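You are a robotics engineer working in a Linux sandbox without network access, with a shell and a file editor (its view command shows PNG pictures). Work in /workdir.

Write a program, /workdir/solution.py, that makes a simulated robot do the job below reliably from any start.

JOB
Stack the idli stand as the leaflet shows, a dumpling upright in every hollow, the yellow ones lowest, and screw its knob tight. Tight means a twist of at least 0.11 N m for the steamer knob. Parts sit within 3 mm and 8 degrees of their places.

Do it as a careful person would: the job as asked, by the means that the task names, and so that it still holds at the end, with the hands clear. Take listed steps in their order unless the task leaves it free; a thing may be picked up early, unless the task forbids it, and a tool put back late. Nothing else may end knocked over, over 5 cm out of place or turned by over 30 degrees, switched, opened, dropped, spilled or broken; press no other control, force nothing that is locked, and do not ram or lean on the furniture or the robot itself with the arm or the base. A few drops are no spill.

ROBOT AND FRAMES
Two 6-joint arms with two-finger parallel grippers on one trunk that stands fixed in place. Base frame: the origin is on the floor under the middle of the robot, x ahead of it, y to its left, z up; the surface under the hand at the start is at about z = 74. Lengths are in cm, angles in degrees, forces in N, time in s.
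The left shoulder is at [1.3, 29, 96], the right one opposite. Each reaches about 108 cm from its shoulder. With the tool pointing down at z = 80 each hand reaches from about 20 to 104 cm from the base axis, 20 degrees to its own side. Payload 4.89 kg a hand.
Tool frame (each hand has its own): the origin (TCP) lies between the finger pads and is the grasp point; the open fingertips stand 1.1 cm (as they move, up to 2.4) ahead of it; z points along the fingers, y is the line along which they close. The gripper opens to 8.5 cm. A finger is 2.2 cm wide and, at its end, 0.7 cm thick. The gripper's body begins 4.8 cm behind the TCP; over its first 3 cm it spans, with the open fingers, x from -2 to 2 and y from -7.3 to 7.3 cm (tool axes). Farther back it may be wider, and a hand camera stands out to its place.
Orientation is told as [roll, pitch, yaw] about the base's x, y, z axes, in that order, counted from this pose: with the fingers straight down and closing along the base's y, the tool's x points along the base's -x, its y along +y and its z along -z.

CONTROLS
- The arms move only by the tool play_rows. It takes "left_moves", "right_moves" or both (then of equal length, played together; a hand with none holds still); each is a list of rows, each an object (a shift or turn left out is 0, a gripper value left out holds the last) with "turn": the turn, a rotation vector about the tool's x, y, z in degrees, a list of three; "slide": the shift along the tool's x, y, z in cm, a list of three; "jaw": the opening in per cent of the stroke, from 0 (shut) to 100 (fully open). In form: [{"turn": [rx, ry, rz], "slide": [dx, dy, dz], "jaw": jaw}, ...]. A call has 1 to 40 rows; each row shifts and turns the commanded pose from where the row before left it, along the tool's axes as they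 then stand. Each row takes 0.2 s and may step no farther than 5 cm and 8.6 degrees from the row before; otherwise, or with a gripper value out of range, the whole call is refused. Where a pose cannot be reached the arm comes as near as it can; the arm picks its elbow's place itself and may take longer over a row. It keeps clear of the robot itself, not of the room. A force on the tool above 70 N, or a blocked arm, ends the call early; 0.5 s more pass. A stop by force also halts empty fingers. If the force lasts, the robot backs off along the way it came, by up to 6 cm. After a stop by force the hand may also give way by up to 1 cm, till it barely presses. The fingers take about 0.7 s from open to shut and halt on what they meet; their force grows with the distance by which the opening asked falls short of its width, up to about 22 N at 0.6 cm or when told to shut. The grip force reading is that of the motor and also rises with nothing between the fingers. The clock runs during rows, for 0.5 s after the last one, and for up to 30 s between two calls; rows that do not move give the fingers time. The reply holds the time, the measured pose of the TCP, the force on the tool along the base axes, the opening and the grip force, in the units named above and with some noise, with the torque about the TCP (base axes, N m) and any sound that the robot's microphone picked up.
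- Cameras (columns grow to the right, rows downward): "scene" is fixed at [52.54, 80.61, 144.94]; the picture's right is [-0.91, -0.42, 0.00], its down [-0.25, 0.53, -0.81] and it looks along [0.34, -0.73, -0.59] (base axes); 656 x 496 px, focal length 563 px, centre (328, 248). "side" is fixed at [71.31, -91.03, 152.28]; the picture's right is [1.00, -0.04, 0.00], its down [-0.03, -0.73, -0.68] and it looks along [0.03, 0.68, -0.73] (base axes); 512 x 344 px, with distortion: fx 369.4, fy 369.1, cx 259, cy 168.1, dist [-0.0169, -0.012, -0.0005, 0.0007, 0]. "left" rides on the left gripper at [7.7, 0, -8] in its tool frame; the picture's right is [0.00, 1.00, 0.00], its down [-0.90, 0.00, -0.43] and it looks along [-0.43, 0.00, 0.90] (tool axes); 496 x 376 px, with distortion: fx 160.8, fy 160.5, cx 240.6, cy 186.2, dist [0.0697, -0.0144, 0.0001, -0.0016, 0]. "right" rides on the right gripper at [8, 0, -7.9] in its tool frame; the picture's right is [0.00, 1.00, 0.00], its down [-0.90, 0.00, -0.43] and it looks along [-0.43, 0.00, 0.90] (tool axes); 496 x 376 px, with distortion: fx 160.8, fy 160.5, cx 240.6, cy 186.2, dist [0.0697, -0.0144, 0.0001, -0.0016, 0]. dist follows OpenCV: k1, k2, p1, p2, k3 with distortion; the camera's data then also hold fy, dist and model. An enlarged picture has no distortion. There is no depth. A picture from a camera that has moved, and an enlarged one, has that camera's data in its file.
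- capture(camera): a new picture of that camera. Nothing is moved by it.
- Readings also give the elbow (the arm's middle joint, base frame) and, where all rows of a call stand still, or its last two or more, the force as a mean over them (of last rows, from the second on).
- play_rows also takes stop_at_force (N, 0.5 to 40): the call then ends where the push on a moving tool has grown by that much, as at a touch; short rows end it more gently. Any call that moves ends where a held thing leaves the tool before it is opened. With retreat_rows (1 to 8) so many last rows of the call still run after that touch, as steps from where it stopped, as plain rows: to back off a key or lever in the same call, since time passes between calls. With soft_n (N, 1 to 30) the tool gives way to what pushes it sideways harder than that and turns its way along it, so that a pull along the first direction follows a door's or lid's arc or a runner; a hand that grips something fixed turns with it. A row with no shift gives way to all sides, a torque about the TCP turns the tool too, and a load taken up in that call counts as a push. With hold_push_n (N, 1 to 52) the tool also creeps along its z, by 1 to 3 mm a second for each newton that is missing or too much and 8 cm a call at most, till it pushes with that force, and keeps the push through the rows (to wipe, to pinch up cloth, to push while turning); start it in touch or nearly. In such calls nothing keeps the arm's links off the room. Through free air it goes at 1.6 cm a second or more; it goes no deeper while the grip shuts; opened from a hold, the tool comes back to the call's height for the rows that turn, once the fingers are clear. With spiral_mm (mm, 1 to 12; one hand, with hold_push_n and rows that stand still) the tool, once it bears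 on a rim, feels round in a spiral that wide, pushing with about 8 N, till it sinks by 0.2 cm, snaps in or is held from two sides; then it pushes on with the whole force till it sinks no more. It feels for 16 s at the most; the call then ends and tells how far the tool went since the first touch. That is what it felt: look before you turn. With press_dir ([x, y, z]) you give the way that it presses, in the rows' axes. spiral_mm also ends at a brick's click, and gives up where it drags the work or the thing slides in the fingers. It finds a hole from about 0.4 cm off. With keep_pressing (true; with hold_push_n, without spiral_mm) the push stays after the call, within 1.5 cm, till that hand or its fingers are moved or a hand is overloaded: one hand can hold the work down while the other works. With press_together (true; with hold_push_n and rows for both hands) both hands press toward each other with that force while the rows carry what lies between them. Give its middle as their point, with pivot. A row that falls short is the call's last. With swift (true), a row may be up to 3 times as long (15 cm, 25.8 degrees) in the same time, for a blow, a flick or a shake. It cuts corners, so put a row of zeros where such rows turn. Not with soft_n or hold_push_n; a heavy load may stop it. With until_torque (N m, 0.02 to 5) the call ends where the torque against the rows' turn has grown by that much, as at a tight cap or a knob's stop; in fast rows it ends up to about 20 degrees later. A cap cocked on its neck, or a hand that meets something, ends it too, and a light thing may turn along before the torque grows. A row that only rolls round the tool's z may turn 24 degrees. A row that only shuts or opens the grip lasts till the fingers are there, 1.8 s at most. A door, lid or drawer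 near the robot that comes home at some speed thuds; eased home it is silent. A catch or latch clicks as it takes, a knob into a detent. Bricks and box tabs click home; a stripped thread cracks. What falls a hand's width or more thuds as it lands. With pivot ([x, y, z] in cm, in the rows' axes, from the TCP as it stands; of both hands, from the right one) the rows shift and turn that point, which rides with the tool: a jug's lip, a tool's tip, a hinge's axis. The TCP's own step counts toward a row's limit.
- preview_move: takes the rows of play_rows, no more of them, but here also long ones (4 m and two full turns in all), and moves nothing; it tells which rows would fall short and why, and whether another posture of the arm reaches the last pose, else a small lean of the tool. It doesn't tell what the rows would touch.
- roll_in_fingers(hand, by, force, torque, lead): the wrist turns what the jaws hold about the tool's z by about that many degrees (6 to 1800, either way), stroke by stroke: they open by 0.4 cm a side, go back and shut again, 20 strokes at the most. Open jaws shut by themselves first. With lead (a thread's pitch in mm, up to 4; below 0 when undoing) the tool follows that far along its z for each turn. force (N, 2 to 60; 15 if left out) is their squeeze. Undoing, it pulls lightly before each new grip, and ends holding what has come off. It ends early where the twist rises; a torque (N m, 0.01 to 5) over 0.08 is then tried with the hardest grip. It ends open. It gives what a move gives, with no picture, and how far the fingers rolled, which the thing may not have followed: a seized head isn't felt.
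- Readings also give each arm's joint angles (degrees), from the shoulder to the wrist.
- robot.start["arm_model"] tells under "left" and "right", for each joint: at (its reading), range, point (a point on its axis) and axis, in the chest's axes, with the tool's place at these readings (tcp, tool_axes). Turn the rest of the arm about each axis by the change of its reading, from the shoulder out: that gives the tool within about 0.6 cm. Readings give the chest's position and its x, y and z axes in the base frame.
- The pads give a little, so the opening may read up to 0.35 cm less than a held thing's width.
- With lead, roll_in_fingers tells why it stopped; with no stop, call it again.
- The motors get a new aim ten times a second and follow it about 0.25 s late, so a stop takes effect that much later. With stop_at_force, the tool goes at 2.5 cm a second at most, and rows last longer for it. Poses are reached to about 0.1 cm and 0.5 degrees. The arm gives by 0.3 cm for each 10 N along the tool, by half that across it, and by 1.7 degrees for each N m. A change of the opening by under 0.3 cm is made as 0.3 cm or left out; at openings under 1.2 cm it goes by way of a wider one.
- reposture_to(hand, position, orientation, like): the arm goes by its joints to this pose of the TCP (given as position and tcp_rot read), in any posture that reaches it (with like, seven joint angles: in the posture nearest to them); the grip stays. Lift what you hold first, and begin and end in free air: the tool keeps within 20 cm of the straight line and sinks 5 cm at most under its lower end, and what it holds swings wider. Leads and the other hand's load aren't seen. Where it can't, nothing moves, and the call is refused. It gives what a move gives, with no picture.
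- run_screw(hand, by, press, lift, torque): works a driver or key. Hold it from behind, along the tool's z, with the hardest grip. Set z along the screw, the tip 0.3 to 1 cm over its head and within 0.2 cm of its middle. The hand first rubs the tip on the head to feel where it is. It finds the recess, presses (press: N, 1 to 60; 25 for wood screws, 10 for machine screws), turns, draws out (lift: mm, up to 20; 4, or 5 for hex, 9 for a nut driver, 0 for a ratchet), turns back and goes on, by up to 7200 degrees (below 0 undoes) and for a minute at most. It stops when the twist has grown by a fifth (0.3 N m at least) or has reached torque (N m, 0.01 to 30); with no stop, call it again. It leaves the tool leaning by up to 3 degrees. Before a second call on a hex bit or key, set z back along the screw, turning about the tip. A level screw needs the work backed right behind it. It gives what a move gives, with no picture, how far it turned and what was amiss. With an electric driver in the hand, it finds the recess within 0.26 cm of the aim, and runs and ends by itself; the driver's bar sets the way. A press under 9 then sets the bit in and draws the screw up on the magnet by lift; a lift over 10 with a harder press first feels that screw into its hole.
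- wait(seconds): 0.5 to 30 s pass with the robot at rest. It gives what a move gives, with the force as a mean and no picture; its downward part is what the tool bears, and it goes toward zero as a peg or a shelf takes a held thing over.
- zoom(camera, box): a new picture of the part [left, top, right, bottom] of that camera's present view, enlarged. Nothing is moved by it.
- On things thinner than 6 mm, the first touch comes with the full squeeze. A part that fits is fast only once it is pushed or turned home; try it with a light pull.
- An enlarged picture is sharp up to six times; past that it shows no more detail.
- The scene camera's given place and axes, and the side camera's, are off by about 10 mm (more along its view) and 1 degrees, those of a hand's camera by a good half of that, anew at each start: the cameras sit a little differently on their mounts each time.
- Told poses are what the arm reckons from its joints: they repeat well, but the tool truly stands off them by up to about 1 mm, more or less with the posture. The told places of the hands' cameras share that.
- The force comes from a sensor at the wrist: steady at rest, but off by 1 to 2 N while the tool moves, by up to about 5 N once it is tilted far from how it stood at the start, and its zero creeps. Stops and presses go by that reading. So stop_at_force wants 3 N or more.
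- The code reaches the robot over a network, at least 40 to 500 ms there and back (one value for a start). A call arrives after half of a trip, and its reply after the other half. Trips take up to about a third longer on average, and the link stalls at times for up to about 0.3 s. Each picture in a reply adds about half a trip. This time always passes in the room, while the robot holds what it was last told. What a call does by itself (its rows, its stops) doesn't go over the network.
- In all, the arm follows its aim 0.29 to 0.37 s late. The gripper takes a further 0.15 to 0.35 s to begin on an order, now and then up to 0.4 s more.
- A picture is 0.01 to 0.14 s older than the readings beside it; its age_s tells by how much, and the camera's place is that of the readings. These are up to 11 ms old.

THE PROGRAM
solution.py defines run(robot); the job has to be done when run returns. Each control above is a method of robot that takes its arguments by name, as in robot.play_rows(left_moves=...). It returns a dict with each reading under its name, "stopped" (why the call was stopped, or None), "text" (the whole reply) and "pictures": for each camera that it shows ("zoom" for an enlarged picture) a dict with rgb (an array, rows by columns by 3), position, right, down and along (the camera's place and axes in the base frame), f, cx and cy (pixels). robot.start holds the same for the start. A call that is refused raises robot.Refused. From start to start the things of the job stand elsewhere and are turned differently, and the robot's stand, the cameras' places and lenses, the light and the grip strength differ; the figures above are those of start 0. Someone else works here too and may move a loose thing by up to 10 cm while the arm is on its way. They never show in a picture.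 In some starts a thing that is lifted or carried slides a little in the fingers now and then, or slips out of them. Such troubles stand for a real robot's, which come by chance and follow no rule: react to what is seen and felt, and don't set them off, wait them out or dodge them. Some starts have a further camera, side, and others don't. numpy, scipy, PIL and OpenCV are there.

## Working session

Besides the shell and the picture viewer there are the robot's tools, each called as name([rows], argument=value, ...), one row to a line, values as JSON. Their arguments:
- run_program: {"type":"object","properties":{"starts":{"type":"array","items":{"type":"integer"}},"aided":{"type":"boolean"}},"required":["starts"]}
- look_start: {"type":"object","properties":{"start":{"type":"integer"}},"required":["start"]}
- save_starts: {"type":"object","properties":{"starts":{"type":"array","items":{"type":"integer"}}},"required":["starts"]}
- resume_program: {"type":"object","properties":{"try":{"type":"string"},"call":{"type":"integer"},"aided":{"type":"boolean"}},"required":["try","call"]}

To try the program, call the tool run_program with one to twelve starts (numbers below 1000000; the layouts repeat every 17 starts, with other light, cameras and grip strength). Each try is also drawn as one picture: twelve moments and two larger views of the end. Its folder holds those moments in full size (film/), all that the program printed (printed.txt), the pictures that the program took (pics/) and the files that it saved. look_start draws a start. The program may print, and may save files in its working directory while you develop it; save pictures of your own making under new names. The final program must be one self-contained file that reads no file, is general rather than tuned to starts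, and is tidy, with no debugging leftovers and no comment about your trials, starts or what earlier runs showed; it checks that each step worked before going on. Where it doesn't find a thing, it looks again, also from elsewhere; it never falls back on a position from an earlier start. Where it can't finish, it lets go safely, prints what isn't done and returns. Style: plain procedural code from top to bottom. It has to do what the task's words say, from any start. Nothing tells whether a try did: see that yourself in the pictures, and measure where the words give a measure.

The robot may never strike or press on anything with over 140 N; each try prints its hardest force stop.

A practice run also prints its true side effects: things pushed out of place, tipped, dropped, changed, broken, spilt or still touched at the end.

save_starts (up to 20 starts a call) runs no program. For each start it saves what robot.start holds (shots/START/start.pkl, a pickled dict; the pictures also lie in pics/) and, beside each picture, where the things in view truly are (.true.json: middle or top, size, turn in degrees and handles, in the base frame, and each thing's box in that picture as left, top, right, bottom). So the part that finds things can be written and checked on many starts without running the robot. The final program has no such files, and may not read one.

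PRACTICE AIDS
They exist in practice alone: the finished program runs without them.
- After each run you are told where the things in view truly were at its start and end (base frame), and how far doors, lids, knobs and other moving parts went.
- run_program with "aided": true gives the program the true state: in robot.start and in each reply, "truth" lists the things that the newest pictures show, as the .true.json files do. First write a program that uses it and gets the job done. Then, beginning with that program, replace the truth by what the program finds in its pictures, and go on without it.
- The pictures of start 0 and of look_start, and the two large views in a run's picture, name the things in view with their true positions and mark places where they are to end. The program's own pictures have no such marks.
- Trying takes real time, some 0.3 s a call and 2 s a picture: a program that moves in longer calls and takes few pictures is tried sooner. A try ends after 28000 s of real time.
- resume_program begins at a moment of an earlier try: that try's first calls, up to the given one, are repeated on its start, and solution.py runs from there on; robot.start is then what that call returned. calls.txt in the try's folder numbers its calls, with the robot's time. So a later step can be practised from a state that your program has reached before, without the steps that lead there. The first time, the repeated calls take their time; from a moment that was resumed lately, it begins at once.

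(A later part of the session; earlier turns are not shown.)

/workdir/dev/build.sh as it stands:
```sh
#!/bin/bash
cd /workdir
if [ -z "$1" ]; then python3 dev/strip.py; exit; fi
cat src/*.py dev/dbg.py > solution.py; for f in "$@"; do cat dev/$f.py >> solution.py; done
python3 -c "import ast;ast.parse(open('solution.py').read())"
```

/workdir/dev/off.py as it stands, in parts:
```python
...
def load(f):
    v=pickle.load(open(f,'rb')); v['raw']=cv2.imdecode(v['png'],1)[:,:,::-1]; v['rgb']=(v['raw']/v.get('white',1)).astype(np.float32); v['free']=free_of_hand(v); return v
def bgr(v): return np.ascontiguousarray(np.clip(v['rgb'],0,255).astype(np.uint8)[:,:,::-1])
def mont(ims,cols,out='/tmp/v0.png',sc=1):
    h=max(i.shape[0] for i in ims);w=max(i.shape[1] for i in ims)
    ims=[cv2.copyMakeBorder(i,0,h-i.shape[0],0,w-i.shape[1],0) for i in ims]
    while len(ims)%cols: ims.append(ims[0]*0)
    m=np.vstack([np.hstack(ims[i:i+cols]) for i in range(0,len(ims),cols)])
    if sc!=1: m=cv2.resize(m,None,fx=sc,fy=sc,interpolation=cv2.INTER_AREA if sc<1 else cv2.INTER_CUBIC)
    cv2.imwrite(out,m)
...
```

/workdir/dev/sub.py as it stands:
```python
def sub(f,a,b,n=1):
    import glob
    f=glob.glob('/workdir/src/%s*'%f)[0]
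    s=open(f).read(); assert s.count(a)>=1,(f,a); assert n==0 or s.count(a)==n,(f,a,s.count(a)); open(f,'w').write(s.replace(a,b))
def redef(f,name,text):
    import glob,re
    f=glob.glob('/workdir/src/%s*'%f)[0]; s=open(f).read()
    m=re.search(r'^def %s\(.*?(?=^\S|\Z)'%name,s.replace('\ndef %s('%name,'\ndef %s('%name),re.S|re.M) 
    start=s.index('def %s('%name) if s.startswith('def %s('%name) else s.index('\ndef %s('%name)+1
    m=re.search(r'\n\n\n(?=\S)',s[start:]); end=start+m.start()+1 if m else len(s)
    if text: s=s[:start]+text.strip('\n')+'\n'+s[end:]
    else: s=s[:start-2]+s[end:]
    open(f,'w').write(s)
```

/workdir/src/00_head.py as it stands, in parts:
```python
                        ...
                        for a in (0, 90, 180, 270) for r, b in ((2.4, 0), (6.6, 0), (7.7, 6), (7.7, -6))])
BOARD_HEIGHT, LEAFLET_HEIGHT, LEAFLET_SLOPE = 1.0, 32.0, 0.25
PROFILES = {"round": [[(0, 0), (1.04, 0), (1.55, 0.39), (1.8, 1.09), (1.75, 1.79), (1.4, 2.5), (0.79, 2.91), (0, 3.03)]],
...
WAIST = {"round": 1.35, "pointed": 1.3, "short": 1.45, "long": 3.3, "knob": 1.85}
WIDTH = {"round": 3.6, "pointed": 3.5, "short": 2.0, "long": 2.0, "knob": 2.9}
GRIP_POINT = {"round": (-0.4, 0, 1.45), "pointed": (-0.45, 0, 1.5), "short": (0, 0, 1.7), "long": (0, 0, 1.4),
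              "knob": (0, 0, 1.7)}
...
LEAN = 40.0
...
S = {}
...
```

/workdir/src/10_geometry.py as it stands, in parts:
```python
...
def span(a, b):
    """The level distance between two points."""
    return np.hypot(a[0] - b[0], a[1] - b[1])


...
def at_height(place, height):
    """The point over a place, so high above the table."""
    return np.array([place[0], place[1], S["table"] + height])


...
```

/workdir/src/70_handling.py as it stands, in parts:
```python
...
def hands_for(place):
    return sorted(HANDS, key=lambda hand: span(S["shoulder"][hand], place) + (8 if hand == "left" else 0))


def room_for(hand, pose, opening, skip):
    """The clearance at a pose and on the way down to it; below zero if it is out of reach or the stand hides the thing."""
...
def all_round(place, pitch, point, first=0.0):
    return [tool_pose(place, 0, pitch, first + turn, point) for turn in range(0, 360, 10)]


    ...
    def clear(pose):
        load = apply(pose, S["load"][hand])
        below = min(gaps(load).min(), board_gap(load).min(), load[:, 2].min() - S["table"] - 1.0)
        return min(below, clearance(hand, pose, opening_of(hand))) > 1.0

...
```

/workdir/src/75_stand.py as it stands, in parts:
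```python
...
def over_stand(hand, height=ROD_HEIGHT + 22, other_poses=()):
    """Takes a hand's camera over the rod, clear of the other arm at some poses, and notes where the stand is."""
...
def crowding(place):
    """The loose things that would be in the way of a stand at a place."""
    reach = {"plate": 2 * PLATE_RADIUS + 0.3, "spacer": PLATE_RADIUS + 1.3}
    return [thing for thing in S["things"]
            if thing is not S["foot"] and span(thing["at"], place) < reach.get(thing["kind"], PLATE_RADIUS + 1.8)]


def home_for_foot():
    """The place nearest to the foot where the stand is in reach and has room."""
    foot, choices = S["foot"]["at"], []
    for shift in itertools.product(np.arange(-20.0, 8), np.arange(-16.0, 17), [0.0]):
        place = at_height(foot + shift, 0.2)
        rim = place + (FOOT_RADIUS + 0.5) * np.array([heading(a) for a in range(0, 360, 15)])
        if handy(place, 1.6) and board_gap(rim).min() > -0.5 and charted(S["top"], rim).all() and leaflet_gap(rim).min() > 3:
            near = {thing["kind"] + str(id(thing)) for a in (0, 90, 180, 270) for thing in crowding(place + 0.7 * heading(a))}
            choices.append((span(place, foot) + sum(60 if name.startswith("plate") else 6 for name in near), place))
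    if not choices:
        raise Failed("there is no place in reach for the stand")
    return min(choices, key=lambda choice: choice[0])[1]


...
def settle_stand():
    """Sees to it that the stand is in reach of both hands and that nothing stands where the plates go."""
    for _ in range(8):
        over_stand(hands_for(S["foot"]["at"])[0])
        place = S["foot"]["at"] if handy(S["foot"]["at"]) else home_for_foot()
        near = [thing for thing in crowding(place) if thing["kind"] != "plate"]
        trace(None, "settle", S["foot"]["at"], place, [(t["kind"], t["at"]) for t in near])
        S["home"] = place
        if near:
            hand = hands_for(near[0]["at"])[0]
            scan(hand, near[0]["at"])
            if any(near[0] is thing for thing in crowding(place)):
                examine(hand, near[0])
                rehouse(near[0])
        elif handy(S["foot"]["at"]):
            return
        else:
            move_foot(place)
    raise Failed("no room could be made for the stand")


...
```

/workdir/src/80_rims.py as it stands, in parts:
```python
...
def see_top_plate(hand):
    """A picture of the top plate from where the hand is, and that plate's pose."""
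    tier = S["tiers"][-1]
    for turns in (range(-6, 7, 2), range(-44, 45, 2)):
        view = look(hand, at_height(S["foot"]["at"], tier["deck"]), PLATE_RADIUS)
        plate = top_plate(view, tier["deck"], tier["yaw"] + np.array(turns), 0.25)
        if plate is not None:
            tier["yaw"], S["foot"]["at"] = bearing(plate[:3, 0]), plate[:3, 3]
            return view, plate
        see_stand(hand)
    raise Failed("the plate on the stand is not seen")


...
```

```bash
cd /workdir; cat > /tmp/p1.py <<'E'
exec(open('/workdir/dev/sub.py').read())
sub('80','tier["yaw"] + np.array(turns), 0.25)','tier["yaw"] + np.array(turns), 0.16)')
sub('75','''def home_for_foot():''','''def hemmed_in(thing, place):
    """Whether a full stand at a place would leave no room to grip a small thing."""
    now, foot = {key: S[key] for key in ("foot", "things", "tiers")}, {"kind": "foot", "at": place}
    probe = {"shape": "round", "at": at_height(thing["at"], WAIST["round"])}
    S.update(foot=foot, things=[foot], tiers=[{"deck": TOP_DECK, "yaw": 0.0, "filled": [0, 1, 2, 3]}])
    free = any(room_for(hand, pose, WIDTH["round"] + 1.7, probe) > 1.0 for pitch in (LEAN, 50, 20, 0)
               for hand in hands_for(probe["at"]) for pose in all_round(probe["at"], pitch, GRIP_POINT["round"]))
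    S.update(now)
    return not free


def in_the_way(place):
    """The small things that have to be moved before plates are stacked at a place."""
    close = crowding(place)
    return [thing for thing in S["things"] if thing["kind"] not in ("foot", "plate") and (
        any(thing is other for other in close) or (span(thing["at"], place) < 24 and hemmed_in(thing, place)))]


def home_for_foot():''')
sub('75','''near = [thing for thing in crowding(place) if thing["kind"] != "plate"]''','near = in_the_way(place)')
sub('75','''if any(near[0] is thing for thing in crowding(place)):''','''if any(near[0] is thing for thing in in_the_way(place)):''')
sub('75','''    for _ in range(8):
        over_stand(hands_for''','''    for _ in range(14):
        over_stand(hands_for''')
sub('75','and that nothing stands where the plates go.','and that nothing stands in the way.')
sub('00','BOARD_HEIGHT, LEAFLET_HEIGHT, LEAFLET_SLOPE = 1.0, 32.0, 0.25','TOP_DECK, BOARD_HEIGHT, LEAFLET_HEIGHT, LEAFLET_SLOPE = 12.9, 1.0, 32.0, 0.25')
E
python3 /tmp/p1.py; cat > /tmp/a5.py <<'E'
exec(open('/workdir/dev/off.py').read())
import time
for f in sorted(glob.glob('/workdir/runs/04[45]_*/state_room_for_the_plates.pkl'))+sorted(glob.glob('/workdir/runs/0[34]*/state_room_for_the_stand.pkl')):
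    st,_=pickle.load(open(f,'rb')); S.clear(); S.update(st); t=time.time()
    r=in_the_way(S['foot']['at']); n=int(f.split('start')[1].split('/')[0])
    if 'plates' in f or r: print(n,n%17,f[-10:-4],S['foot']['at'][:2],[(t['kind'],t['at'][:2]) for t in r],'%.1fs'%(time.time()-t))
E
python3 /tmp/a5.py
```

```text
104 2 plates [83.23  7.94] [('round', array([96.15,  4.58]))] 0.2s
107 5 plates [ 73.86 -13.57] [('spacer', array([84.21, -8.08])), ('round', array([ 78.54, -29.56])), ('pointed', array([ 62.9, -23.3]))] 1.5s
109 7 plates [73.81 -3.21] [('spacer', array([86.93, -2.86])), ('spacer', array([62.79, -2.12]))] 0.6s
110 8 plates [81.84 -1.78] [('spacer', array([ 86.6, -12. ])), ('spacer', array([95.05, -2.9 ]))] 0.3s
111 9 plates [ 72.29 -12.12] [('pointed', array([ 72.05, -33.3 ]))] 0.9s
113 11 plates [ 84.37 -11.65] [('round', array([ 80.35, -29.82])), ('pointed', array([ 74.85, -31.12])), ('pointed', array([ 69.2 , -15.32]))] 2.3s
114 12 plates [85.14 -7.78] [('round', array([ 74.11, -23.13]))] 1.0s
115 13 plates [84.38  4.34] [('round', array([95.55,  3.16]))] 0.2s
116 14 plates [82.06 -2.95] [('pointed', array([95.96, -0.78])), ('round', array([ 65.15, -18.25]))] 1.6s
117 15 plates [83.14 -9.38] [('round', array([ 94.  , -13.56])), ('round', array([95.78, -6.32])), ('pointed', array([ 78.5 , -30.56]))] 1.0s
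118 16 plates [83.81  1.4 ] [('round', array([ 70.79, -15.53]))] 1.3s
121 2 plates [83.37  7.88] [('round', array([96.31,  4.53]))] 0.2s
126 7 plates [73.53 -3.52] [('spacer', array([86.77, -2.91])), ('pointed', array([ 78.89, -26.54])), ('spacer', array([62.75, -2.  ]))] 1.2s
31 14 _stand [81.84 -2.91] [('spacer', array([84.48,  7.86])), ('pointed', array([95.82, -1.04])), ('spacer', array([ 76.82, -13.14])), ('round', array([ 65.2 , -18.14])), ('spacer', array([71.4 , -5.44]))] 2.1s
34 0 _stand [86.66 -7.19] [('spacer', array([76.12, -4.74]))] 0.4s
53 2 _stand [83.5   7.83] [('round', array([96.26,  4.61]))] 0.2s
36 2 _stand [83.31  7.89] [('round', array([96.23,  4.42]))] 0.2s
38 4 _stand [75.55 -2.12] [('round', array([89.75, -4.17])), ('spacer', array([ 79.45, -11.97])), ('pointed', array([ 78.05, -20.97]))] 1.1s
44 10 _stand [76.48 -7.02] [('spacer', array([89.53, -6.27])), ('spacer', array([65.54, -6.05]))] 0.5s
104 2 _stand [83.28  7.92] [('round', array([96.27,  4.5 ]))] 0.2s
107 5 _stand [ 73.98 -13.63] [('spacer', array([83.31, -7.33])), ('round', array([ 78.54, -29.56])), ('round', array([73.7, -2.4]))] 1.3s
109 7 _stand [73.62 -3.51] [('spacer', array([86.72, -2.38])), ('pointed', array([ 79.03, -26.54])), ('spacer', array([63.24, -2.07]))] 1.2s
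110 8 _stand [81.85 -1.81] [('spacer', array([ 85.33, -12.16])), ('spacer', array([95.33, -2.36]))] 0.3s
111 9 _stand [ 72.32 -12.13] [('pointed', array([ 72.05, -33.3 ]))] 0.9s
113 11 _stand [ 84.41 -11.63] [('round', array([ 80.35, -29.82])), ('pointed', array([ 74.85, -31.12]))] 1.7s
114 12 _stand [85.13 -7.78] [('spacer', array([100.45, -11.  ])), ('round', array([ 74.11, -23.13]))] 1.0s
115 13 _stand [84.42  4.35] [('round', array([95.49,  3.11]))] 0.2s
116 14 _stand [82.01 -2.92] [('spacer', array([84.6 ,  7.99])), ('pointed', array([96.05, -1.02])), ('spacer', array([ 77.05, -13.12])), ('round', array([ 65.47, -18.11])), ('spacer', array([71.77, -5.41]))] 2.0s
117 15 _stand [83.16 -9.37] [('round', array([ 94.08, -13.52])), ('round', array([95.78, -6.32])), ('spacer', array([ 86.38, -20.22])), ('pointed', array([ 78.43, -30.24]))] 1.1s
118 16 _stand [83.81  1.41] [('round', array([ 70.94, -15.42])), ('spacer', array([73.21,  2.62]))] 1.5s
121 2 _stand [83.37  7.88] [('round', array([96.24,  4.53]))] 0.2s
126 7 _stand [73.42 -3.51] [('spacer', array([86.54, -2.32])), ('pointed', array([ 78.89, -26.54])), ('spacer', array([62.92, -2.05]))] 1.2s
```

```bash
cd /workdir; cat > /tmp/p1.py <<'E'
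exec(open('/workdir/dev/sub.py').read())
redef('75','hemmed_in','''
def hemmed_in(thing, place):
    """Whether a full stand at a place would leave no room to grip a small thing."""
    shape, now = thing["kind"] if thing["kind"] in WIDTH else "short", dict(S)
    probe, foot = {"shape": shape, "at": at_height(thing["at"], WAIST[shape])}, {"kind": "foot", "at": place}
    S.pop("board", None)
    S.update(foot=foot, things=[foot], tiers=[{"deck": TOP_DECK, "yaw": 0.0, "filled": [0, 1, 2, 3]}])
    pitches = (0,) if shape == "knob" else (LEAN, 50)
    free = any(room_for(hand, pose, WIDTH[shape] + 1.7, probe) > 0.7 for pitch in pitches + (20, 0)
               for hand in hands_for(probe["at"]) for pose in all_round(probe["at"], pitch, GRIP_POINT[shape]))
    S.update(now)
    return not free
'''.replace('''    pitches = (0,) if shape == "knob" else (LEAN, 50)\n''','').replace('pitches + (20, 0)','(LEAN, 50, 20, 0)'))
E
python3 /tmp/p1.py; python3 /tmp/a5.py | grep plates
```

```text
104 2 plates [83.23  7.94] [('round', array([96.15,  4.58]))] 0.2s
107 5 plates [ 73.86 -13.57] [('spacer', array([84.21, -8.08]))] 0.3s
109 7 plates [73.81 -3.21] [('spacer', array([86.93, -2.86]))] 0.2s
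110 8 plates [81.84 -1.78] [('spacer', array([95.05, -2.9 ]))] 0.2s
111 9 plates [ 72.29 -12.12] [] 0.1s
113 11 plates [ 84.37 -11.65] [] 0.1s
114 12 plates [85.14 -7.78] [] 0.1s
115 13 plates [84.38  4.34] [('round', array([95.55,  3.16]))] 0.1s
116 14 plates [82.06 -2.95] [('pointed', array([95.96, -0.78]))] 0.2s
117 15 plates [83.14 -9.38] [('round', array([ 94.  , -13.56])), ('round', array([95.78, -6.32]))] 0.2s
118 16 plates [83.81  1.4 ] [] 0.1s
121 2 plates [83.37  7.88] [('round', array([96.31,  4.53]))] 0.2s
126 7 plates [73.53 -3.52] [('spacer', array([86.77, -2.91]))] 0.3s
```

```bash
cd /workdir; dev/build.sh full; cp -r src /tmp/src_bak_046
```

```text
(no output)
```

run_program(starts=[132,133,134,119,120,122,125,129])

```text
start 132: the program ran to its end; ended at 1756 s after 913 calls; force stops 0; side effects: none; picture: runs/046_start132/film.png
truly, at the start (base frame, cm): steamer foot middle [84.4, 4.5, 81.9], turned -90.0 degrees; short spacer middle [73.3, -0.2, 75.0], turned 162.0 degrees; steamer plate middle [72.6, 24.1, 75.2], turned -1.0 degrees; round dumpling middle [60.2, -27.3, 75.5], turned -163.0 degrees; round dumpling middle [60.3, -35.3, 75.5], turned 176.0 degrees; round dumpling middle [95.5, 3.2, 75.5], turned 167.0 degrees; round dumpling middle [69.9, 5.8, 75.5], turned 58.0 degrees; long spacer middle [95.5, -8.2, 76.2], turned -170.0 degrees; steamer plate middle [75.0, 47.3, 75.2], turned -6.0 degrees; pointed dumpling middle [72.5, -44.6, 75.8], turned -2.0 degrees; pointed dumpling middle [100.9, -28.5, 75.8], turned -167.0 degrees; pointed dumpling middle [77.2, -33.4, 76.8], turned 176.0 degrees; pointed dumpling middle [88.0, -14.2, 75.8], turned 2.0 degrees; long spacer middle [63.6, -1.8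, 76.2], turned 82.0 degrees; steamer plate middle [107.5, 31.8, 75.2], turned 4.0 degrees; pointed dumpling middle [94.8, -40.1, 75.8], turned 166.0 degrees
truly, at the end (base frame, cm): steamer foot middle [84.4, 4.5, 81.9], turned -90.0 degrees; short spacer middle [84.4, 4.5, 76.2], turned -127.0 degrees; steamer plate middle [84.3, 4.6, 77.2], turned -1.0 degrees; round dumpling middle [80.7, 8.3, 77.8], turned -153.0 degrees; round dumpling middle [87.8, 0.9, 77.8], turned -85.0 degrees; round dumpling middle [80.6, 1.0, 77.8], turned 78.0 degrees; round dumpling middle [88.1, 8.3, 77.8], turned 58.0 degrees; long spacer middle [84.3, 4.5, 79.7], turned -165.0 degrees; steamer plate middle [84.3, 4.5, 86.6], turned 0.0 degrees; pointed dumpling middle [88.1, 8.2, 87.5], turned -49.0 degrees; pointed dumpling middle [80.7, 1.0, 82.8], turned -138.0 degrees; pointed dumpling middle [80.5, 8.2, 87.5], turned 27.0 degrees; pointed dumpling middle [80.8, 8.4, 82.8], turned -1.0 degrees; long spacer middle [84.4, 4.5, 84.4], turned 3.0 degrees; steamer plate middle [84.3, 4.6, 81.9], turned -3.0 degrees; pointed dumpling middle [80.6, 0.8, 87.5], turned -143.0 degrees
dumplings of plate 3: the right hand does not hold its part

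start 133: the program ran to its end; ended at 3153 s after 1673 calls; force stops 0; side effects: none; picture: runs/046_start133/film.png
truly, at the start (base frame, cm): steamer foot middle [82.0, -3.0, 81.9], turned -90.0 degrees; short spacer middle [77.0, -13.1, 75.0], turned 34.0 degrees; steamer plate middle [70.5, 15.6, 75.2], turned -81.0 degrees; round dumpling middle [73.7, -51.7, 75.5], turned 129.0 degrees; round dumpling middle [67.6, 0.9, 75.5], turned -121.0 degrees; round dumpling middle [97.1, -12.0, 75.5], turned 84.0 degrees; round dumpling middle [65.2, -18.1, 76.5], turned -35.0 degrees; long spacer middle [70.4, -5.9, 76.2], turned 140.0 degrees; steamer plate middle [76.0, 40.4, 75.2], turned -68.0 degrees; pointed dumpling middle [72.8, -32.9, 76.8], turned 5.0 degrees; pointed dumpling middle [96.2, -1.0, 75.8], turned 145.0 degrees; pointed dumpling middle [60.2, -26.9, 75.8], turned 97.0 degrees; pointed dumpling middle [89.7, -26.9, 75.8], turned -47.0 degrees; long spacer middle [84.8, 8.3, 76.2], turned 72.0 degrees; steamer plate middle [92.2, 25.7, 75.2], turned -49.0 degrees; pointed dumpling middle [89.2, -14.0, 75.8], turned 26.0 degrees
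truly, at the end (base frame, cm): steamer foot middle [82.0, -3.0, 81.9], turned -90.0 degrees; short spacer middle [82.0, -3.0, 76.2], turned 3.0 degrees; steamer plate middle [82.0, -3.0, 77.2], turned -81.0 degrees; round dumpling middle [86.1, -6.1, 77.8], turned -20.0 degrees; round dumpling middle [79.0, -7.2, 77.8], turned -7.0 degrees; round dumpling middle [85.1, 1.2, 77.8], turned -30.0 degrees; round dumpling middle [77.8, 0.1, 77.8], turned 134.0 degrees; long spacer middle [82.0, -3.1, 79.7], turned 138.0 degrees; steamer plate middle [82.0, -2.9, 86.6], turned -79.0 degrees; pointed dumpling middle [86.3, -5.9, 82.8], turned -46.0 degrees; pointed dumpling middle [79.0, -7.1, 87.5], turned 105.0 degrees; pointed dumpling middle [84.9, 1.5, 87.5], turned -114.0 degrees; pointed dumpling middle [85.3, -13.4, 75.9], turned -35.0 degrees; long spacer middle [82.0, -3.0, 84.4], turned 77.0 degrees; steamer plate middle [82.0, -3.0, 81.9], turned -78.0 degrees; pointed dumpling middle [84.9, 1.3, 82.8], turned 67.0 degrees
dumplings of plate 1: the right hand does not hold its part
dumplings of plate 2: the right hand does not hold its part
dumplings of plate 2: the left hand does not hold its part
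dumplings of plate 2: the right hand does not hold its part
dumplings of plate 2: the right hand does not hold its part
dumplings of plate 2: there is no room to grip a white dumpling
dumplings of plate 3: there is no room to grip a white dumpling
dumplings of plate 3: there is no room to grip a white dumpling
dumplings of plate 3: there is no room to grip a white dumpling
dumplings of plate 3: there is no room to grip a white dumpling
dumplings of plate 3: there is no room to grip a white dumpling
dumplings of plate 3: there is no room to grip a white dumpling
dumplings of plate 3: there is no room to grip a white dumpling
dumplings of plate 3: there is no room to grip a white dumpling
dumplings of plate 3: there is no room to grip a white dumpling
dumplings of plate 3: there is no room to grip a white dumpling
dumplings of plate 3: there is no room to grip a white dumpling
dumplings of plate 3: there is no room to grip a white dumpling
Not done: dumplings of plate 3, spacer 4, knob, tightening

start 134: the program ran to its end; ended at 1419 s after 776 calls; force stops 0; side effects: none; picture: runs/046_start134/film.png
truly, at the start (base frame, cm): steamer foot middle [83.2, -9.3, 81.9], turned -83.0 degrees; short spacer middle [72.5, -4.5, 75.0], turned 157.0 degrees; steamer plate middle [72.0, 12.0, 75.2], turned -90.0 degrees; round dumpling middle [94.2, -13.5, 75.5], turned 11.0 degrees; round dumpling middle [95.8, -6.3, 75.5], turned 65.0 degrees; round dumpling middle [65.8, -4.5, 75.5], turned -126.0 degrees; round dumpling middle [71.8, -32.0, 76.5], turned -9.0 degrees; long spacer middle [59.4, 15.2, 76.2], turned -44.0 degrees; steamer plate middle [79.9, 37.7, 75.2], turned -59.0 degrees; pointed dumpling middle [90.6, -34.3, 75.8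], turned 176.0 degrees; pointed dumpling middle [95.3, -40.5, 75.8], turned -11.0 degrees; pointed dumpling middle [78.6, -30.3, 76.8], turned -109.0 degrees; pointed dumpling middle [85.8, -57.8, 75.8], turned -26.0 degrees; long spacer middle [64.2, -10.0, 76.2], turned -87.0 degrees; steamer plate middle [92.6, 14.4, 75.2], turned -53.0 degrees; pointed dumpling middle [104.8, -53.5, 75.8], turned 149.0 degrees
truly, at the end (base frame, cm): steamer foot middle [83.2, -9.3, 81.9], turned -84.0 degrees; short spacer middle [83.2, -9.2, 87.9], turned 148.0 degrees; steamer plate middle [83.3, -9.2, 77.2], turned -93.0 degrees; round dumpling middle [87.2, -5.7, 77.8], turned -152.0 degrees; round dumpling middle [86.9, -13.1, 77.8], turned -177.0 degrees; round dumpling middle [79.5, -12.7, 77.8], turned -89.0 degrees; round dumpling middle [79.7, -5.4, 77.8], turned 10.0 degrees; long spacer middle [83.2, -9.3, 84.4], turned 60.0 degrees; steamer plate middle [83.2, -9.3, 86.6], turned -94.0 degrees; pointed dumpling middle [79.2, -12.7, 82.8], turned -136.0 degrees; pointed dumpling middle [79.9, -5.4, 87.5], turned 17.0 degrees; pointed dumpling middle [87.3, -5.9, 82.8], turned 68.0 degrees; pointed dumpling middle [79.1, -12.6, 87.5], turned 62.0 degrees; long spacer middle [83.3, -9.2, 79.7], turned 177.0 degrees; steamer plate middle [83.2, -9.3, 81.9], turned -95.0 degrees; pointed dumpling middle [87.1, -5.9, 87.5], turned 169.0 degrees

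start 119: the program ran to its end; ended at 2181 s after 918 calls; force stops 0; side effects: none; picture: runs/046_start119/film.png
truly, at the start (base frame, cm): steamer foot middle [86.6, -7.2, 81.9], turned 18.0 degrees; short spacer middle [70.5, -18.5, 75.0], turned -94.0 degrees; steamer plate middle [72.0, 12.0, 75.2], turned -90.0 degrees; round dumpling middle [98.2, -28.6, 75.5], turned 39.0 degrees; round dumpling middle [72.6, -57.6, 75.5], turned 130.0 degrees; round dumpling middle [81.9, -19.3, 75.5], turned 109.0 degrees; round dumpling middle [65.6, -43.8, 76.5], turned -2.0 degrees; long spacer middle [68.5, -12.4, 76.2], turned -59.0 degrees; steamer plate middle [83.3, 35.9, 75.2], turned -42.0 degrees; pointed dumpling middle [63.9, -57.3, 75.8], turned -39.0 degrees; pointed dumpling middle [74.4, -10.6, 75.8], turned 70.0 degrees; pointed dumpling middle [89.9, -43.9, 75.8], turned 61.0 degrees; pointed dumpling middle [96.1, -21.8, 75.8], turned -81.0 degrees; long spacer middle [74.6, -5.1, 76.2], turned -52.0 degrees; steamer plate middle [92.0, 19.0, 75.2], turned -50.0 degrees; pointed dumpling middle [100.6, -35.7, 75.8], turned 7.0 degrees
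truly, at the end (base frame, cm): steamer foot middle [86.4, -7.3, 81.9], turned 18.0 degrees; short spacer middle [86.4, -7.3, 76.2], turned -146.0 degrees; steamer plate middle [86.4, -7.2, 77.2], turned -92.0 degrees; round dumpling middle [89.8, -11.0, 77.8], turned 45.0 degrees; round dumpling middle [90.3, -3.7, 77.8], turned -132.0 degrees; round dumpling middle [82.9, -3.4, 77.8], turned -12.0 degrees; round dumpling middle [82.6, -10.7, 77.8], turned 94.0 degrees; long spacer middle [86.5, -7.2, 84.4], turned -28.0 degrees; steamer plate middle [86.4, -7.2, 86.6], turned -5.0 degrees; pointed dumpling middle [90.5, -3.8, 87.5], turned -51.0 degrees; pointed dumpling middle [83.0, -3.5, 82.8], turned -120.0 degrees; pointed dumpling middle [83.1, -3.2, 87.5], turned 18.0 degrees; pointed dumpling middle [89.9, -11.3, 82.8], turned 118.0 degrees; long spacer middle [86.5, -7.3, 79.7], turned -70.0 degrees; steamer plate middle [86.4, -7.3, 81.9], turned -93.0 degrees; pointed dumpling middle [90.3, -3.9, 82.8], turned 15.0 degrees
dumplings of plate 1: the right hand does not hold its part
dumplings of plate 3: the plate on the stand is not seen

start 120: the program ran to its end; ended at 1579 s after 838 calls; force stops 0; side effects: none; picture: runs/046_start120/film.png
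truly, at the start (base frame, cm): steamer foot middle [88.2, -2.8, 81.9], turned 175.0 degrees; short spacer middle [102.4, -15.0, 75.0], turned 132.0 degrees; steamer plate middle [72.0, 17.0, 75.2], turned -90.0 degrees; round dumpling middle [75.7, 3.7, 75.5], turned 145.0 degrees; round dumpling middle [75.6, -8.4, 75.5], turned 70.0 degrees; round dumpling middle [99.7, -8.0, 75.5], turned 38.0 degrees; round dumpling middle [73.9, -31.6, 76.5], turned 105.0 degrees; long spacer middle [64.9, -9.2, 76.2], turned -176.0 degrees; steamer plate middle [76.8, 41.2, 75.2], turned -95.0 degrees; pointed dumpling middle [81.9, -29.2, 76.8], turned 145.0 degrees; pointed dumpling middle [91.6, -28.4, 75.8], turned -108.0 degrees; pointed dumpling middle [69.9, -37.4, 76.8], turned -154.0 degrees; pointed dumpling middle [108.5, -37.5, 75.8], turned 1.0 degrees; long spacer middle [66.7, 4.3, 76.2], turned -98.0 degrees; steamer plate middle [92.0, 24.0, 75.2], turned -50.0 degrees; pointed dumpling middle [81.9, -51.6, 75.8], turned -156.0 degrees
truly, at the end (base frame, cm): steamer foot middle [83.0, -2.8, 81.9], turned 174.0 degrees; short spacer middle [83.0, -2.8, 87.9], turned 139.0 degrees; steamer plate middle [82.9, -2.9, 77.2], turned -90.0 degrees; round dumpling middle [86.7, -6.6, 77.8], turned -107.0 degrees; round dumpling middle [86.6, 0.9, 77.8], turned 84.0 degrees; round dumpling middle [79.2, -6.7, 77.8], turned 36.0 degrees; round dumpling middle [79.2, 0.8, 77.8], turned -127.0 degrees; long spacer middle [83.0, -2.8, 84.4], turned 158.0 degrees; steamer plate middle [83.0, -2.8, 86.6], turned -90.0 degrees; pointed dumpling middle [79.3, -6.6, 82.8], turned 154.0 degrees; pointed dumpling middle [79.3, 0.9, 82.8], turned 111.0 degrees; pointed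 dumpling middle [86.5, -6.6, 82.8], turned -6.0 degrees; pointed dumpling middle [79.4, -6.5, 87.5], turned 8.0 degrees; long spacer middle [83.0, -2.9, 79.7], turned -131.0 degrees; steamer plate middle [82.9, -2.9, 81.9], turned -90.0 degrees; pointed dumpling middle [79.4, 0.9, 87.5], turned -88.0 degrees
room for the stand: a thing is no longer where it was seen

start 122: the program ran to its end; ended at 1701 s after 923 calls; force stops 0; side effects: none; picture: runs/046_start122/film.png
truly, at the start (base frame, cm): steamer foot middle [91.9, -3.8, 81.9], turned 106.0 degrees; short spacer middle [85.4, -16.4, 75.0], turned 58.0 degrees; steamer plate middle [71.5, 6.8, 75.2], turned -91.0 degrees; round dumpling middle [94.6, -24.1, 75.5], turned 4.0 degrees; round dumpling middle [78.3, -10.8, 75.5], turned 134.0 degrees; round dumpling middle [72.7, -53.2, 75.5], turned 163.0 degrees; round dumpling middle [79.6, -47.8, 76.5], turned 9.0 degrees; long spacer middle [77.1, -19.7, 76.2], turned -168.0 degrees; steamer plate middle [75.8, 35.4, 75.2], turned -67.0 degrees; pointed dumpling middle [99.3, -41.3, 75.8], turned -155.0 degrees; pointed dumpling middle [74.8, -41.5, 76.8], turned 118.0 degrees; pointed dumpling middle [67.8, -33.9, 76.8], turned -59.0 degrees; pointed dumpling middle [82.5, -54.2, 75.8], turned 60.0 degrees; long spacer middle [65.3, -18.9, 76.2], turned -35.0 degrees; steamer plate middle [92.0, 19.0, 75.2], turned -50.0 degrees; pointed dumpling middle [66.0, -53.1, 75.8], turned -165.0 degrees
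truly, at the end (base frame, cm): steamer foot middle [85.9, -7.9, 81.9], turned 103.0 degrees; short spacer middle [85.9, -8.0, 76.2], turned 34.0 degrees; steamer plate middle [85.9, -7.9, 77.2], turned -93.0 degrees; round dumpling middle [89.8, -4.4, 77.8], turned -17.0 degrees; round dumpling middle [82.0, -11.4, 77.8], turned 72.0 degrees; round dumpling middle [89.3, -11.8, 77.8], turned 100.0 degrees; round dumpling middle [82.3, -4.0, 77.8], turned -120.0 degrees; long spacer middle [85.9, -7.9, 79.7], turned 165.0 degrees; steamer plate middle [85.9, -7.9, 86.6], turned -93.0 degrees; pointed dumpling middle [89.7, -4.4, 87.5], turned -156.0 degrees; pointed dumpling middle [89.3, -11.8, 82.8], turned -54.0 degrees; pointed dumpling middle [82.5, -4.0, 82.8], turned -42.0 degrees; pointed dumpling middle [82.4, -3.9, 87.5], turned 126.0 degrees; long spacer middle [85.9, -7.9, 84.4], turned -105.0 degrees; steamer plate middle [85.9, -7.9, 81.9], turned -94.0 degrees; pointed dumpling middle [89.3, -11.7, 87.5], turned 33.0 degrees
spacer 1: the right hand was stopped in row 9 (right hand): the held thing left the tool; the commanded pose is now the measured one
dumplings of plate 1: a thing is no longer where it was seen

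start 125: the program ran to its end; ended at 1865 s after 903 calls; force stops 0; side effects: none; picture: runs/046_start125/film.png
truly, at the start (base frame, cm): steamer foot middle [96.7, -11.8, 81.9], turned 169.0 degrees; short spacer middle [84.4, -3.5, 75.0], turned 81.0 degrees; steamer plate middle [72.0, 7.0, 75.2], turned -90.0 degrees; round dumpling middle [72.7, -22.2, 75.5], turned -135.0 degrees; round dumpling middle [73.3, -67.1, 75.5], turned -49.0 degrees; round dumpling middle [94.9, -33.5, 75.5], turned -180.0 degrees; round dumpling middle [89.6, -25.1, 75.5], turned 123.0 degrees; long spacer middle [63.9, -6.4, 76.2], turned 174.0 degrees; steamer plate middle [76.7, 29.4, 75.2], turned -75.0 degrees; pointed dumpling middle [68.6, -43.7, 76.8], turned 60.0 degrees; pointed dumpling middle [70.2, -15.8, 75.8], turned -77.0 degrees; pointed dumpling middle [96.0, -56.8, 75.8], turned 98.0 degrees; pointed dumpling middle [82.5, -59.8, 75.8], turned -38.0 degrees; long spacer middle [64.5, -22.3, 76.2], turned 97.0 degrees; steamer plate middle [92.0, 14.0, 75.2], turned -50.0 degrees; pointed dumpling middle [77.4, -16.2, 75.8], turned 82.0 degrees
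truly, at the end (base frame, cm): steamer foot middle [85.7, -7.6, 81.9], turned 165.0 degrees; short spacer middle [85.7, -7.6, 87.9], turned -152.0 degrees; steamer plate middle [85.6, -7.6, 77.2], turned -93.0 degrees; round dumpling middle [89.1, -11.4, 77.8], turned 138.0 degrees; round dumpling middle [89.6, -4.2, 77.8], turned -2.0 degrees; round dumpling middle [81.7, -11.1, 77.8], turned 128.0 degrees; round dumpling middle [82.1, -3.6, 77.8], turned 139.0 degrees; long spacer middle [85.6, -7.7, 79.7], turned -124.0 degrees; steamer plate middle [85.6, -7.6, 86.6], turned -94.0 degrees; pointed dumpling middle [89.5, -4.2, 87.5], turned 117.0 degrees; pointed dumpling middle [81.9, -11.0, 82.8], turned -42.0 degrees; pointed dumpling middle [82.2, -3.6, 87.5], turned 135.0 degrees; pointed dumpling middle [89.0, -11.5, 87.5], turned 167.0 degrees; long spacer middle [85.6, -7.6, 84.4], turned 4.0 degrees; steamer plate middle [85.7, -7.5, 81.9], turned -94.0 degrees; pointed dumpling middle [89.6, -4.1, 82.8], turned -92.0 degrees

start 129: the program ran to its end; ended at 1937 s after 901 calls; force stops 0; side effects: none; picture: runs/046_start129/film.png
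truly, at the start (base frame, cm): steamer foot middle [76.6, -7.0, 81.9], turned 100.0 degrees; short spacer middle [89.6, -6.3, 75.0], turned -145.0 degrees; steamer plate middle [72.0, 12.0, 75.2], turned -90.0 degrees; round dumpling middle [73.5, -48.8, 76.5], turned -137.0 degrees; round dumpling middle [91.9, -43.2, 75.5], turned 175.0 degrees; round dumpling middle [87.6, -35.8, 75.5], turned -86.0 degrees; round dumpling middle [62.2, -40.0, 76.5], turned 25.0 degrees; long spacer middle [64.8, -6.4, 76.2], turned 167.0 degrees; steamer plate middle [77.5, 37.2, 75.2], turned -46.0 degrees; pointed dumpling middle [87.0, -28.4, 75.8], turned -98.0 degrees; pointed dumpling middle [79.9, -55.5, 75.8], turned 90.0 degrees; pointed dumpling middle [101.0, -43.0, 75.8], turned 50.0 degrees; pointed dumpling middle [78.1, -18.2, 75.3], turned 9.0 degrees; long spacer middle [86.8, -45.5, 76.2], turned 140.0 degrees; steamer plate middle [92.5, 20.5, 75.2], turned -52.0 degrees; pointed dumpling middle [101.3, -13.3, 75.8], turned 165.0 degrees
truly, at the end (base frame, cm): steamer foot middle [76.6, -7.0, 81.9], turned 102.0 degrees; short spacer middle [76.7, -7.0, 76.2], turned -152.0 degrees; steamer plate middle [76.7, -7.0, 77.2], turned -91.0 degrees; round dumpling middle [80.4, -3.4, 77.8], turned -116.0 degrees; round dumpling middle [73.0, -10.7, 77.8], turned -103.0 degrees; round dumpling middle [73.1, -3.3, 77.8], turned 174.0 degrees; round dumpling middle [80.2, -10.8, 77.8], turned -137.0 degrees; long spacer middle [76.6, -7.0, 79.7], turned 158.0 degrees; steamer plate middle [76.6, -7.0, 86.6], turned -7.0 degrees; pointed dumpling middle [80.1, -10.9, 82.8], turned 75.0 degrees; pointed dumpling middle [80.8, -3.8, 87.5], turned 160.0 degrees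; pointed dumpling middle [79.8, -11.2, 87.5], turned -161.0 degrees; pointed dumpling middle [73.3, -3.2, 82.8], turned -69.0 degrees; long spacer middle [76.6, -7.1, 84.4], turned 176.0 degrees; steamer plate middle [76.7, -7.1, 81.9], turned -94.0 degrees; pointed dumpling middle [72.7, -10.5, 82.8], turned 168.0 degrees
room for the stand: a thing is no longer where it was seen
```

```bash
cd /workdir; grep -n -B7 "FAILED" runs/046_start133/log.txt | grep -v "top plate\|star\| set \|^--" | cut -d- -f2- | cut -c1-175 | head -48; echo; grep -B8 -A1 "FAILED dumplings of plate 3" runs/046_start119/log.txt | cut -c1-150
```

```text
68 c166 t338 sight round [-0.08 -0.03  0.  ] 0.93
69 c172 t348 squeeze 0 3.51 0.1
70 c174 t350 held dumpling [67.46  0.8  80.19] [0.01 0.04 0.01] 0.59 1.00 True 3.51
71 c174 t350 carry [ 8  8  8  8  8  8  8  8  8  8  8  8  8  8  8  8  9  9  9 13 13 13 12 13 13 13 15 15 15 15 15 16 16 16 15 15 14 14 13 13 13 13 12 11 11 10 10 10 10 10 10 10
 20 19  9  9]
73 c178 t368 held dumpling [85.02  1.23 82.25] [-0.53  0.04 -0.42] 0.29 0.00 False 3.51
67:74 c178 t368 FAILED dumplings of plate 1 the right hand does not hold its part 
211 c500 t1022 fit pointed 0.028 1.64 [ 89.16 -14.06  75.3 ] -0.03 [(0.033, 34)]
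212 c502 t1030 sight pointed [-0.05 -0.03  0.  ] 0.71
213 c508 t1040 squeeze 0 3.51 0.4
214 c510 t1042 held dumpling [ 89.24 -14.06  80.23] [ 0.01 -0.04  0.01] 0.47 1.00 True 3.51
215 c510 t1042 carry [ 8  8  8 12 13 13 13 13 13 13 13 13 13 13 13 12 12 11 11 11 11 11 11 11 11 10 10 11 13 13 13 14 14 15 15 14 14 14 15 16 17 18 18 19 20 21 21 20 20 20 18 
217 c514 t1056 held dumpling [85.04  1.04 86.98] [-0.2   0.2  -0.17] 0.11 1.00 False 3.49
195:218 c514 t1056 FAILED dumplings of plate 2 the right hand does not hold its part 
235 c558 t1126 stray 0.78 [3.6  3.07 0.49] 136.00 117.30 1.00
236 c561 t1146 sight pointed [ 0.1  -0.01  0.  ] 0.62
237 c566 t1155 squeeze 1 3.40 0.0
238 c567 t1155 held dumpling [85.06  0.51 82.42] [-0.18 -0.19 -0.15] 0.39 1.00 True 3.40
239 c569 t1158 held dumpling [85.16  0.81 86.9 ] [ 0.16 -0.03  0.14] 0.13 1.00 False 3.36
217:240 c569 t1158 FAILED dumplings of plate 2 the left hand does not hold its part 
257 c612 t1221 stray 0.78 [3.67 3.15 0.49] 136.00 151.85 1.00
258 c614 t1234 sight pointed [-0.11 -0.    0.  ] 0.66
259 c619 t1244 squeeze 2 3.49 0.5
260 c620 t1244 held dumpling [84.84  0.76 82.4 ] [0.   0.06 0.  ] 0.44 1.00 True 3.49
261 c622 t1246 held dumpling [84.77  0.7  86.9 ] [-0.38 -0.05 -0.31] 0.14 1.00 False 3.44
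239:262 c622 t1246 FAILED dumplings of plate 2 the right hand does not hold its part 
344 c824 t1699 fit pointed 0.027 0.44 [ 89.62 -26.96  75.28] -0.03 [(0.031, 34)]
345 c826 t1705 sight pointed [-0.02 -0.    0.  ] 0.74
346 c832 t1714 squeeze 0 3.51 0.2
347 c834 t1717 held dumpling [ 89.61 -26.91  80.29] [-0.02  0.18 -0.02] 0.54 1.00 True 3.51
348 c834 t1717 carry [ 8  8  8  8  8  8  9 11 12 13 14 14 14 15 14]
350 c837 t1722 held dumpling [79.06 -7.44 86.87] [-0.51 -0.5  -0.39] 0.09 1.00 False 3.49
310:351 c837 t1722 FAILED dumplings of plate 2 the right hand does not hold its part 
370 c886 t1803 fit pointed 0.025 56.74 [ 84.84 -13.58  75.62] -0.15 [(0.035, 6)]
327:371 c886 t1803 FAILED dumplings of plate 2 there is no room to grip a white dumpling 
508 c1169 t2322 held dumpling [77.56 -0.09 91.7 ] [-0.04  0.   -0.03] 0.37 1.00 True 3.44
512 c1178 t2334 CHECKPOINT d3p3
516 c1186 t2349 fit pointed 0.024 57.49 [ 84.82 -13.58  75.62] -0.16 [(0.034, 6)]
450:517 c1186 t2349 FAILED dumplings of plate 3 there is no room to grip a white dumpling 
534 c1230 t2419 fit pointed 0.027 56.80 [ 84.86 -13.57  75.58] -0.19 [(0.036, 6)]
465:535 c1230 t2419 FAILED dumplings of plate 3 there is no room to grip a white dumpling 
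552 c1274 t2491 fit pointed 0.025 56.86 [ 84.85 -13.57  75.59] -0.18 [(0.034, 6)]
480:553 c1274 t2491 FAILED dumplings of plate 3 there is no room to grip a white dumpling 
570 c1318 t2562 fit pointed 0.026 56.94 [ 84.82 -13.61  75.62] -0.15 [(0.035, 7)]
495:571 c1318 t2562 FAILED dumplings of plate 3 there is no room to grip a white dumpling 
588 c1362 t2633 fit pointed 0.025 57.29 [ 84.84 -13.58  75.6 ] -0.17 [(0.036, 6)]
510:589 c1362 t2633 FAILED dumplings of plate 3 there is no room to grip a white dumpling 
606 c1406 t2703 fit pointed 0.026 57.43 [ 84.84 -13.58  75.6 ] -0.17 [(0.035, 5)]

331 c747 t1671 held dumpling [ 63.96 -57.15  80.31] [0.01 0.12 0.01] 0.51 1.00 True 3.53
332 c747 t1671 carry [ 8  8  8  8  8  8  8  8  8  8  8  8  8  8  8  8  8  8  8  8  8  8  8 18 18 19 19 19 21 20 18 18]
333 c749 t1681 top plate 0.23 [0.54 0.12 2.08] 84.37 21.94
334 c750 t1681 stand [0.12 0.11 0.  ] 0.39
335 c751 t1681 stand [0.16 0.12 0.  ] 0.38
336 c752 t1681 top plate 0.24 [0.54 0.13 2.11] 84.30 22.11
337 c753 t1681 stand [0.13 0.11 0.  ] 0.39
338 c754 t1681 stand [0.16 0.12 0.  ] 0.38
339 c754 t1681 FAILED dumplings of plate 3 the plate on the stand is not seen 
340 c756 t1689 carry [19 18 19 20 20 20 18 18 18 18 14 10  5  5  5]
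```

```bash
cd /workdir; cat > /tmp/a3.py <<'E'
exec(open('/workdir/dev/off.py').read())
ims=[bgr(load(glob.glob('/workdir/runs/046_start133/v%03d_*'%n)[0])) for n in (214,217,238,239,260,261,347,350)]+[bgr(load(glob.glob('/workdir/runs/046_start119/v333_*')[0]))]
mont(ims,3,sc=0.7)
E
python3 /tmp/a3.py; sed -n '/^341 /,/^375 /p' runs/046_start119/log.txt | grep -v "star\| set " | cut -c1-140 | tail -12
```

```text
358 c803 t1783 fit pointed 0.025 0.68 [65.91 -6.01 75.23] -0.05 [(0.03, 35)]
359 c805 t1790 sight pointed [-0.08 -0.04  0.  ] 0.76
360 c811 t1801 squeeze 0 3.53 0.2
361 c813 t1804 held dumpling [65.87 -6.08 80.28] [0.04 0.03 0.04] 0.56 1.00 True 3.53
362 c813 t1804 carry [ 8  8  8  8  8 17 18 18 19 20 20 20 19 19 18]
363 c815 t1810 top plate 0.89 [-0.06 -0.12 -0.01] 86.11 0.89
364 c816 t1810 held dumpling [90.44 -3.71 91.55] [-0.02 -0.   -0.02] 0.41 1.00 True 3.53
365 c824 t1825 top plate 0.87 [ 0.05  0.03 -0.05] 86.01 0.28
368 c825 t1825 CHECKPOINT d4p3
369 c826 t1825 top plate 0.87 [-0.01  0.   -0.05] 86.01 0.25
372 c829 t1831 top plate 0.85 [-0.   -0.02 -0.04] 86.04 0.39
375 c832 t1834 top plate 0.73 [ 0.02  0.   -0.03] 86.02 0.06
```

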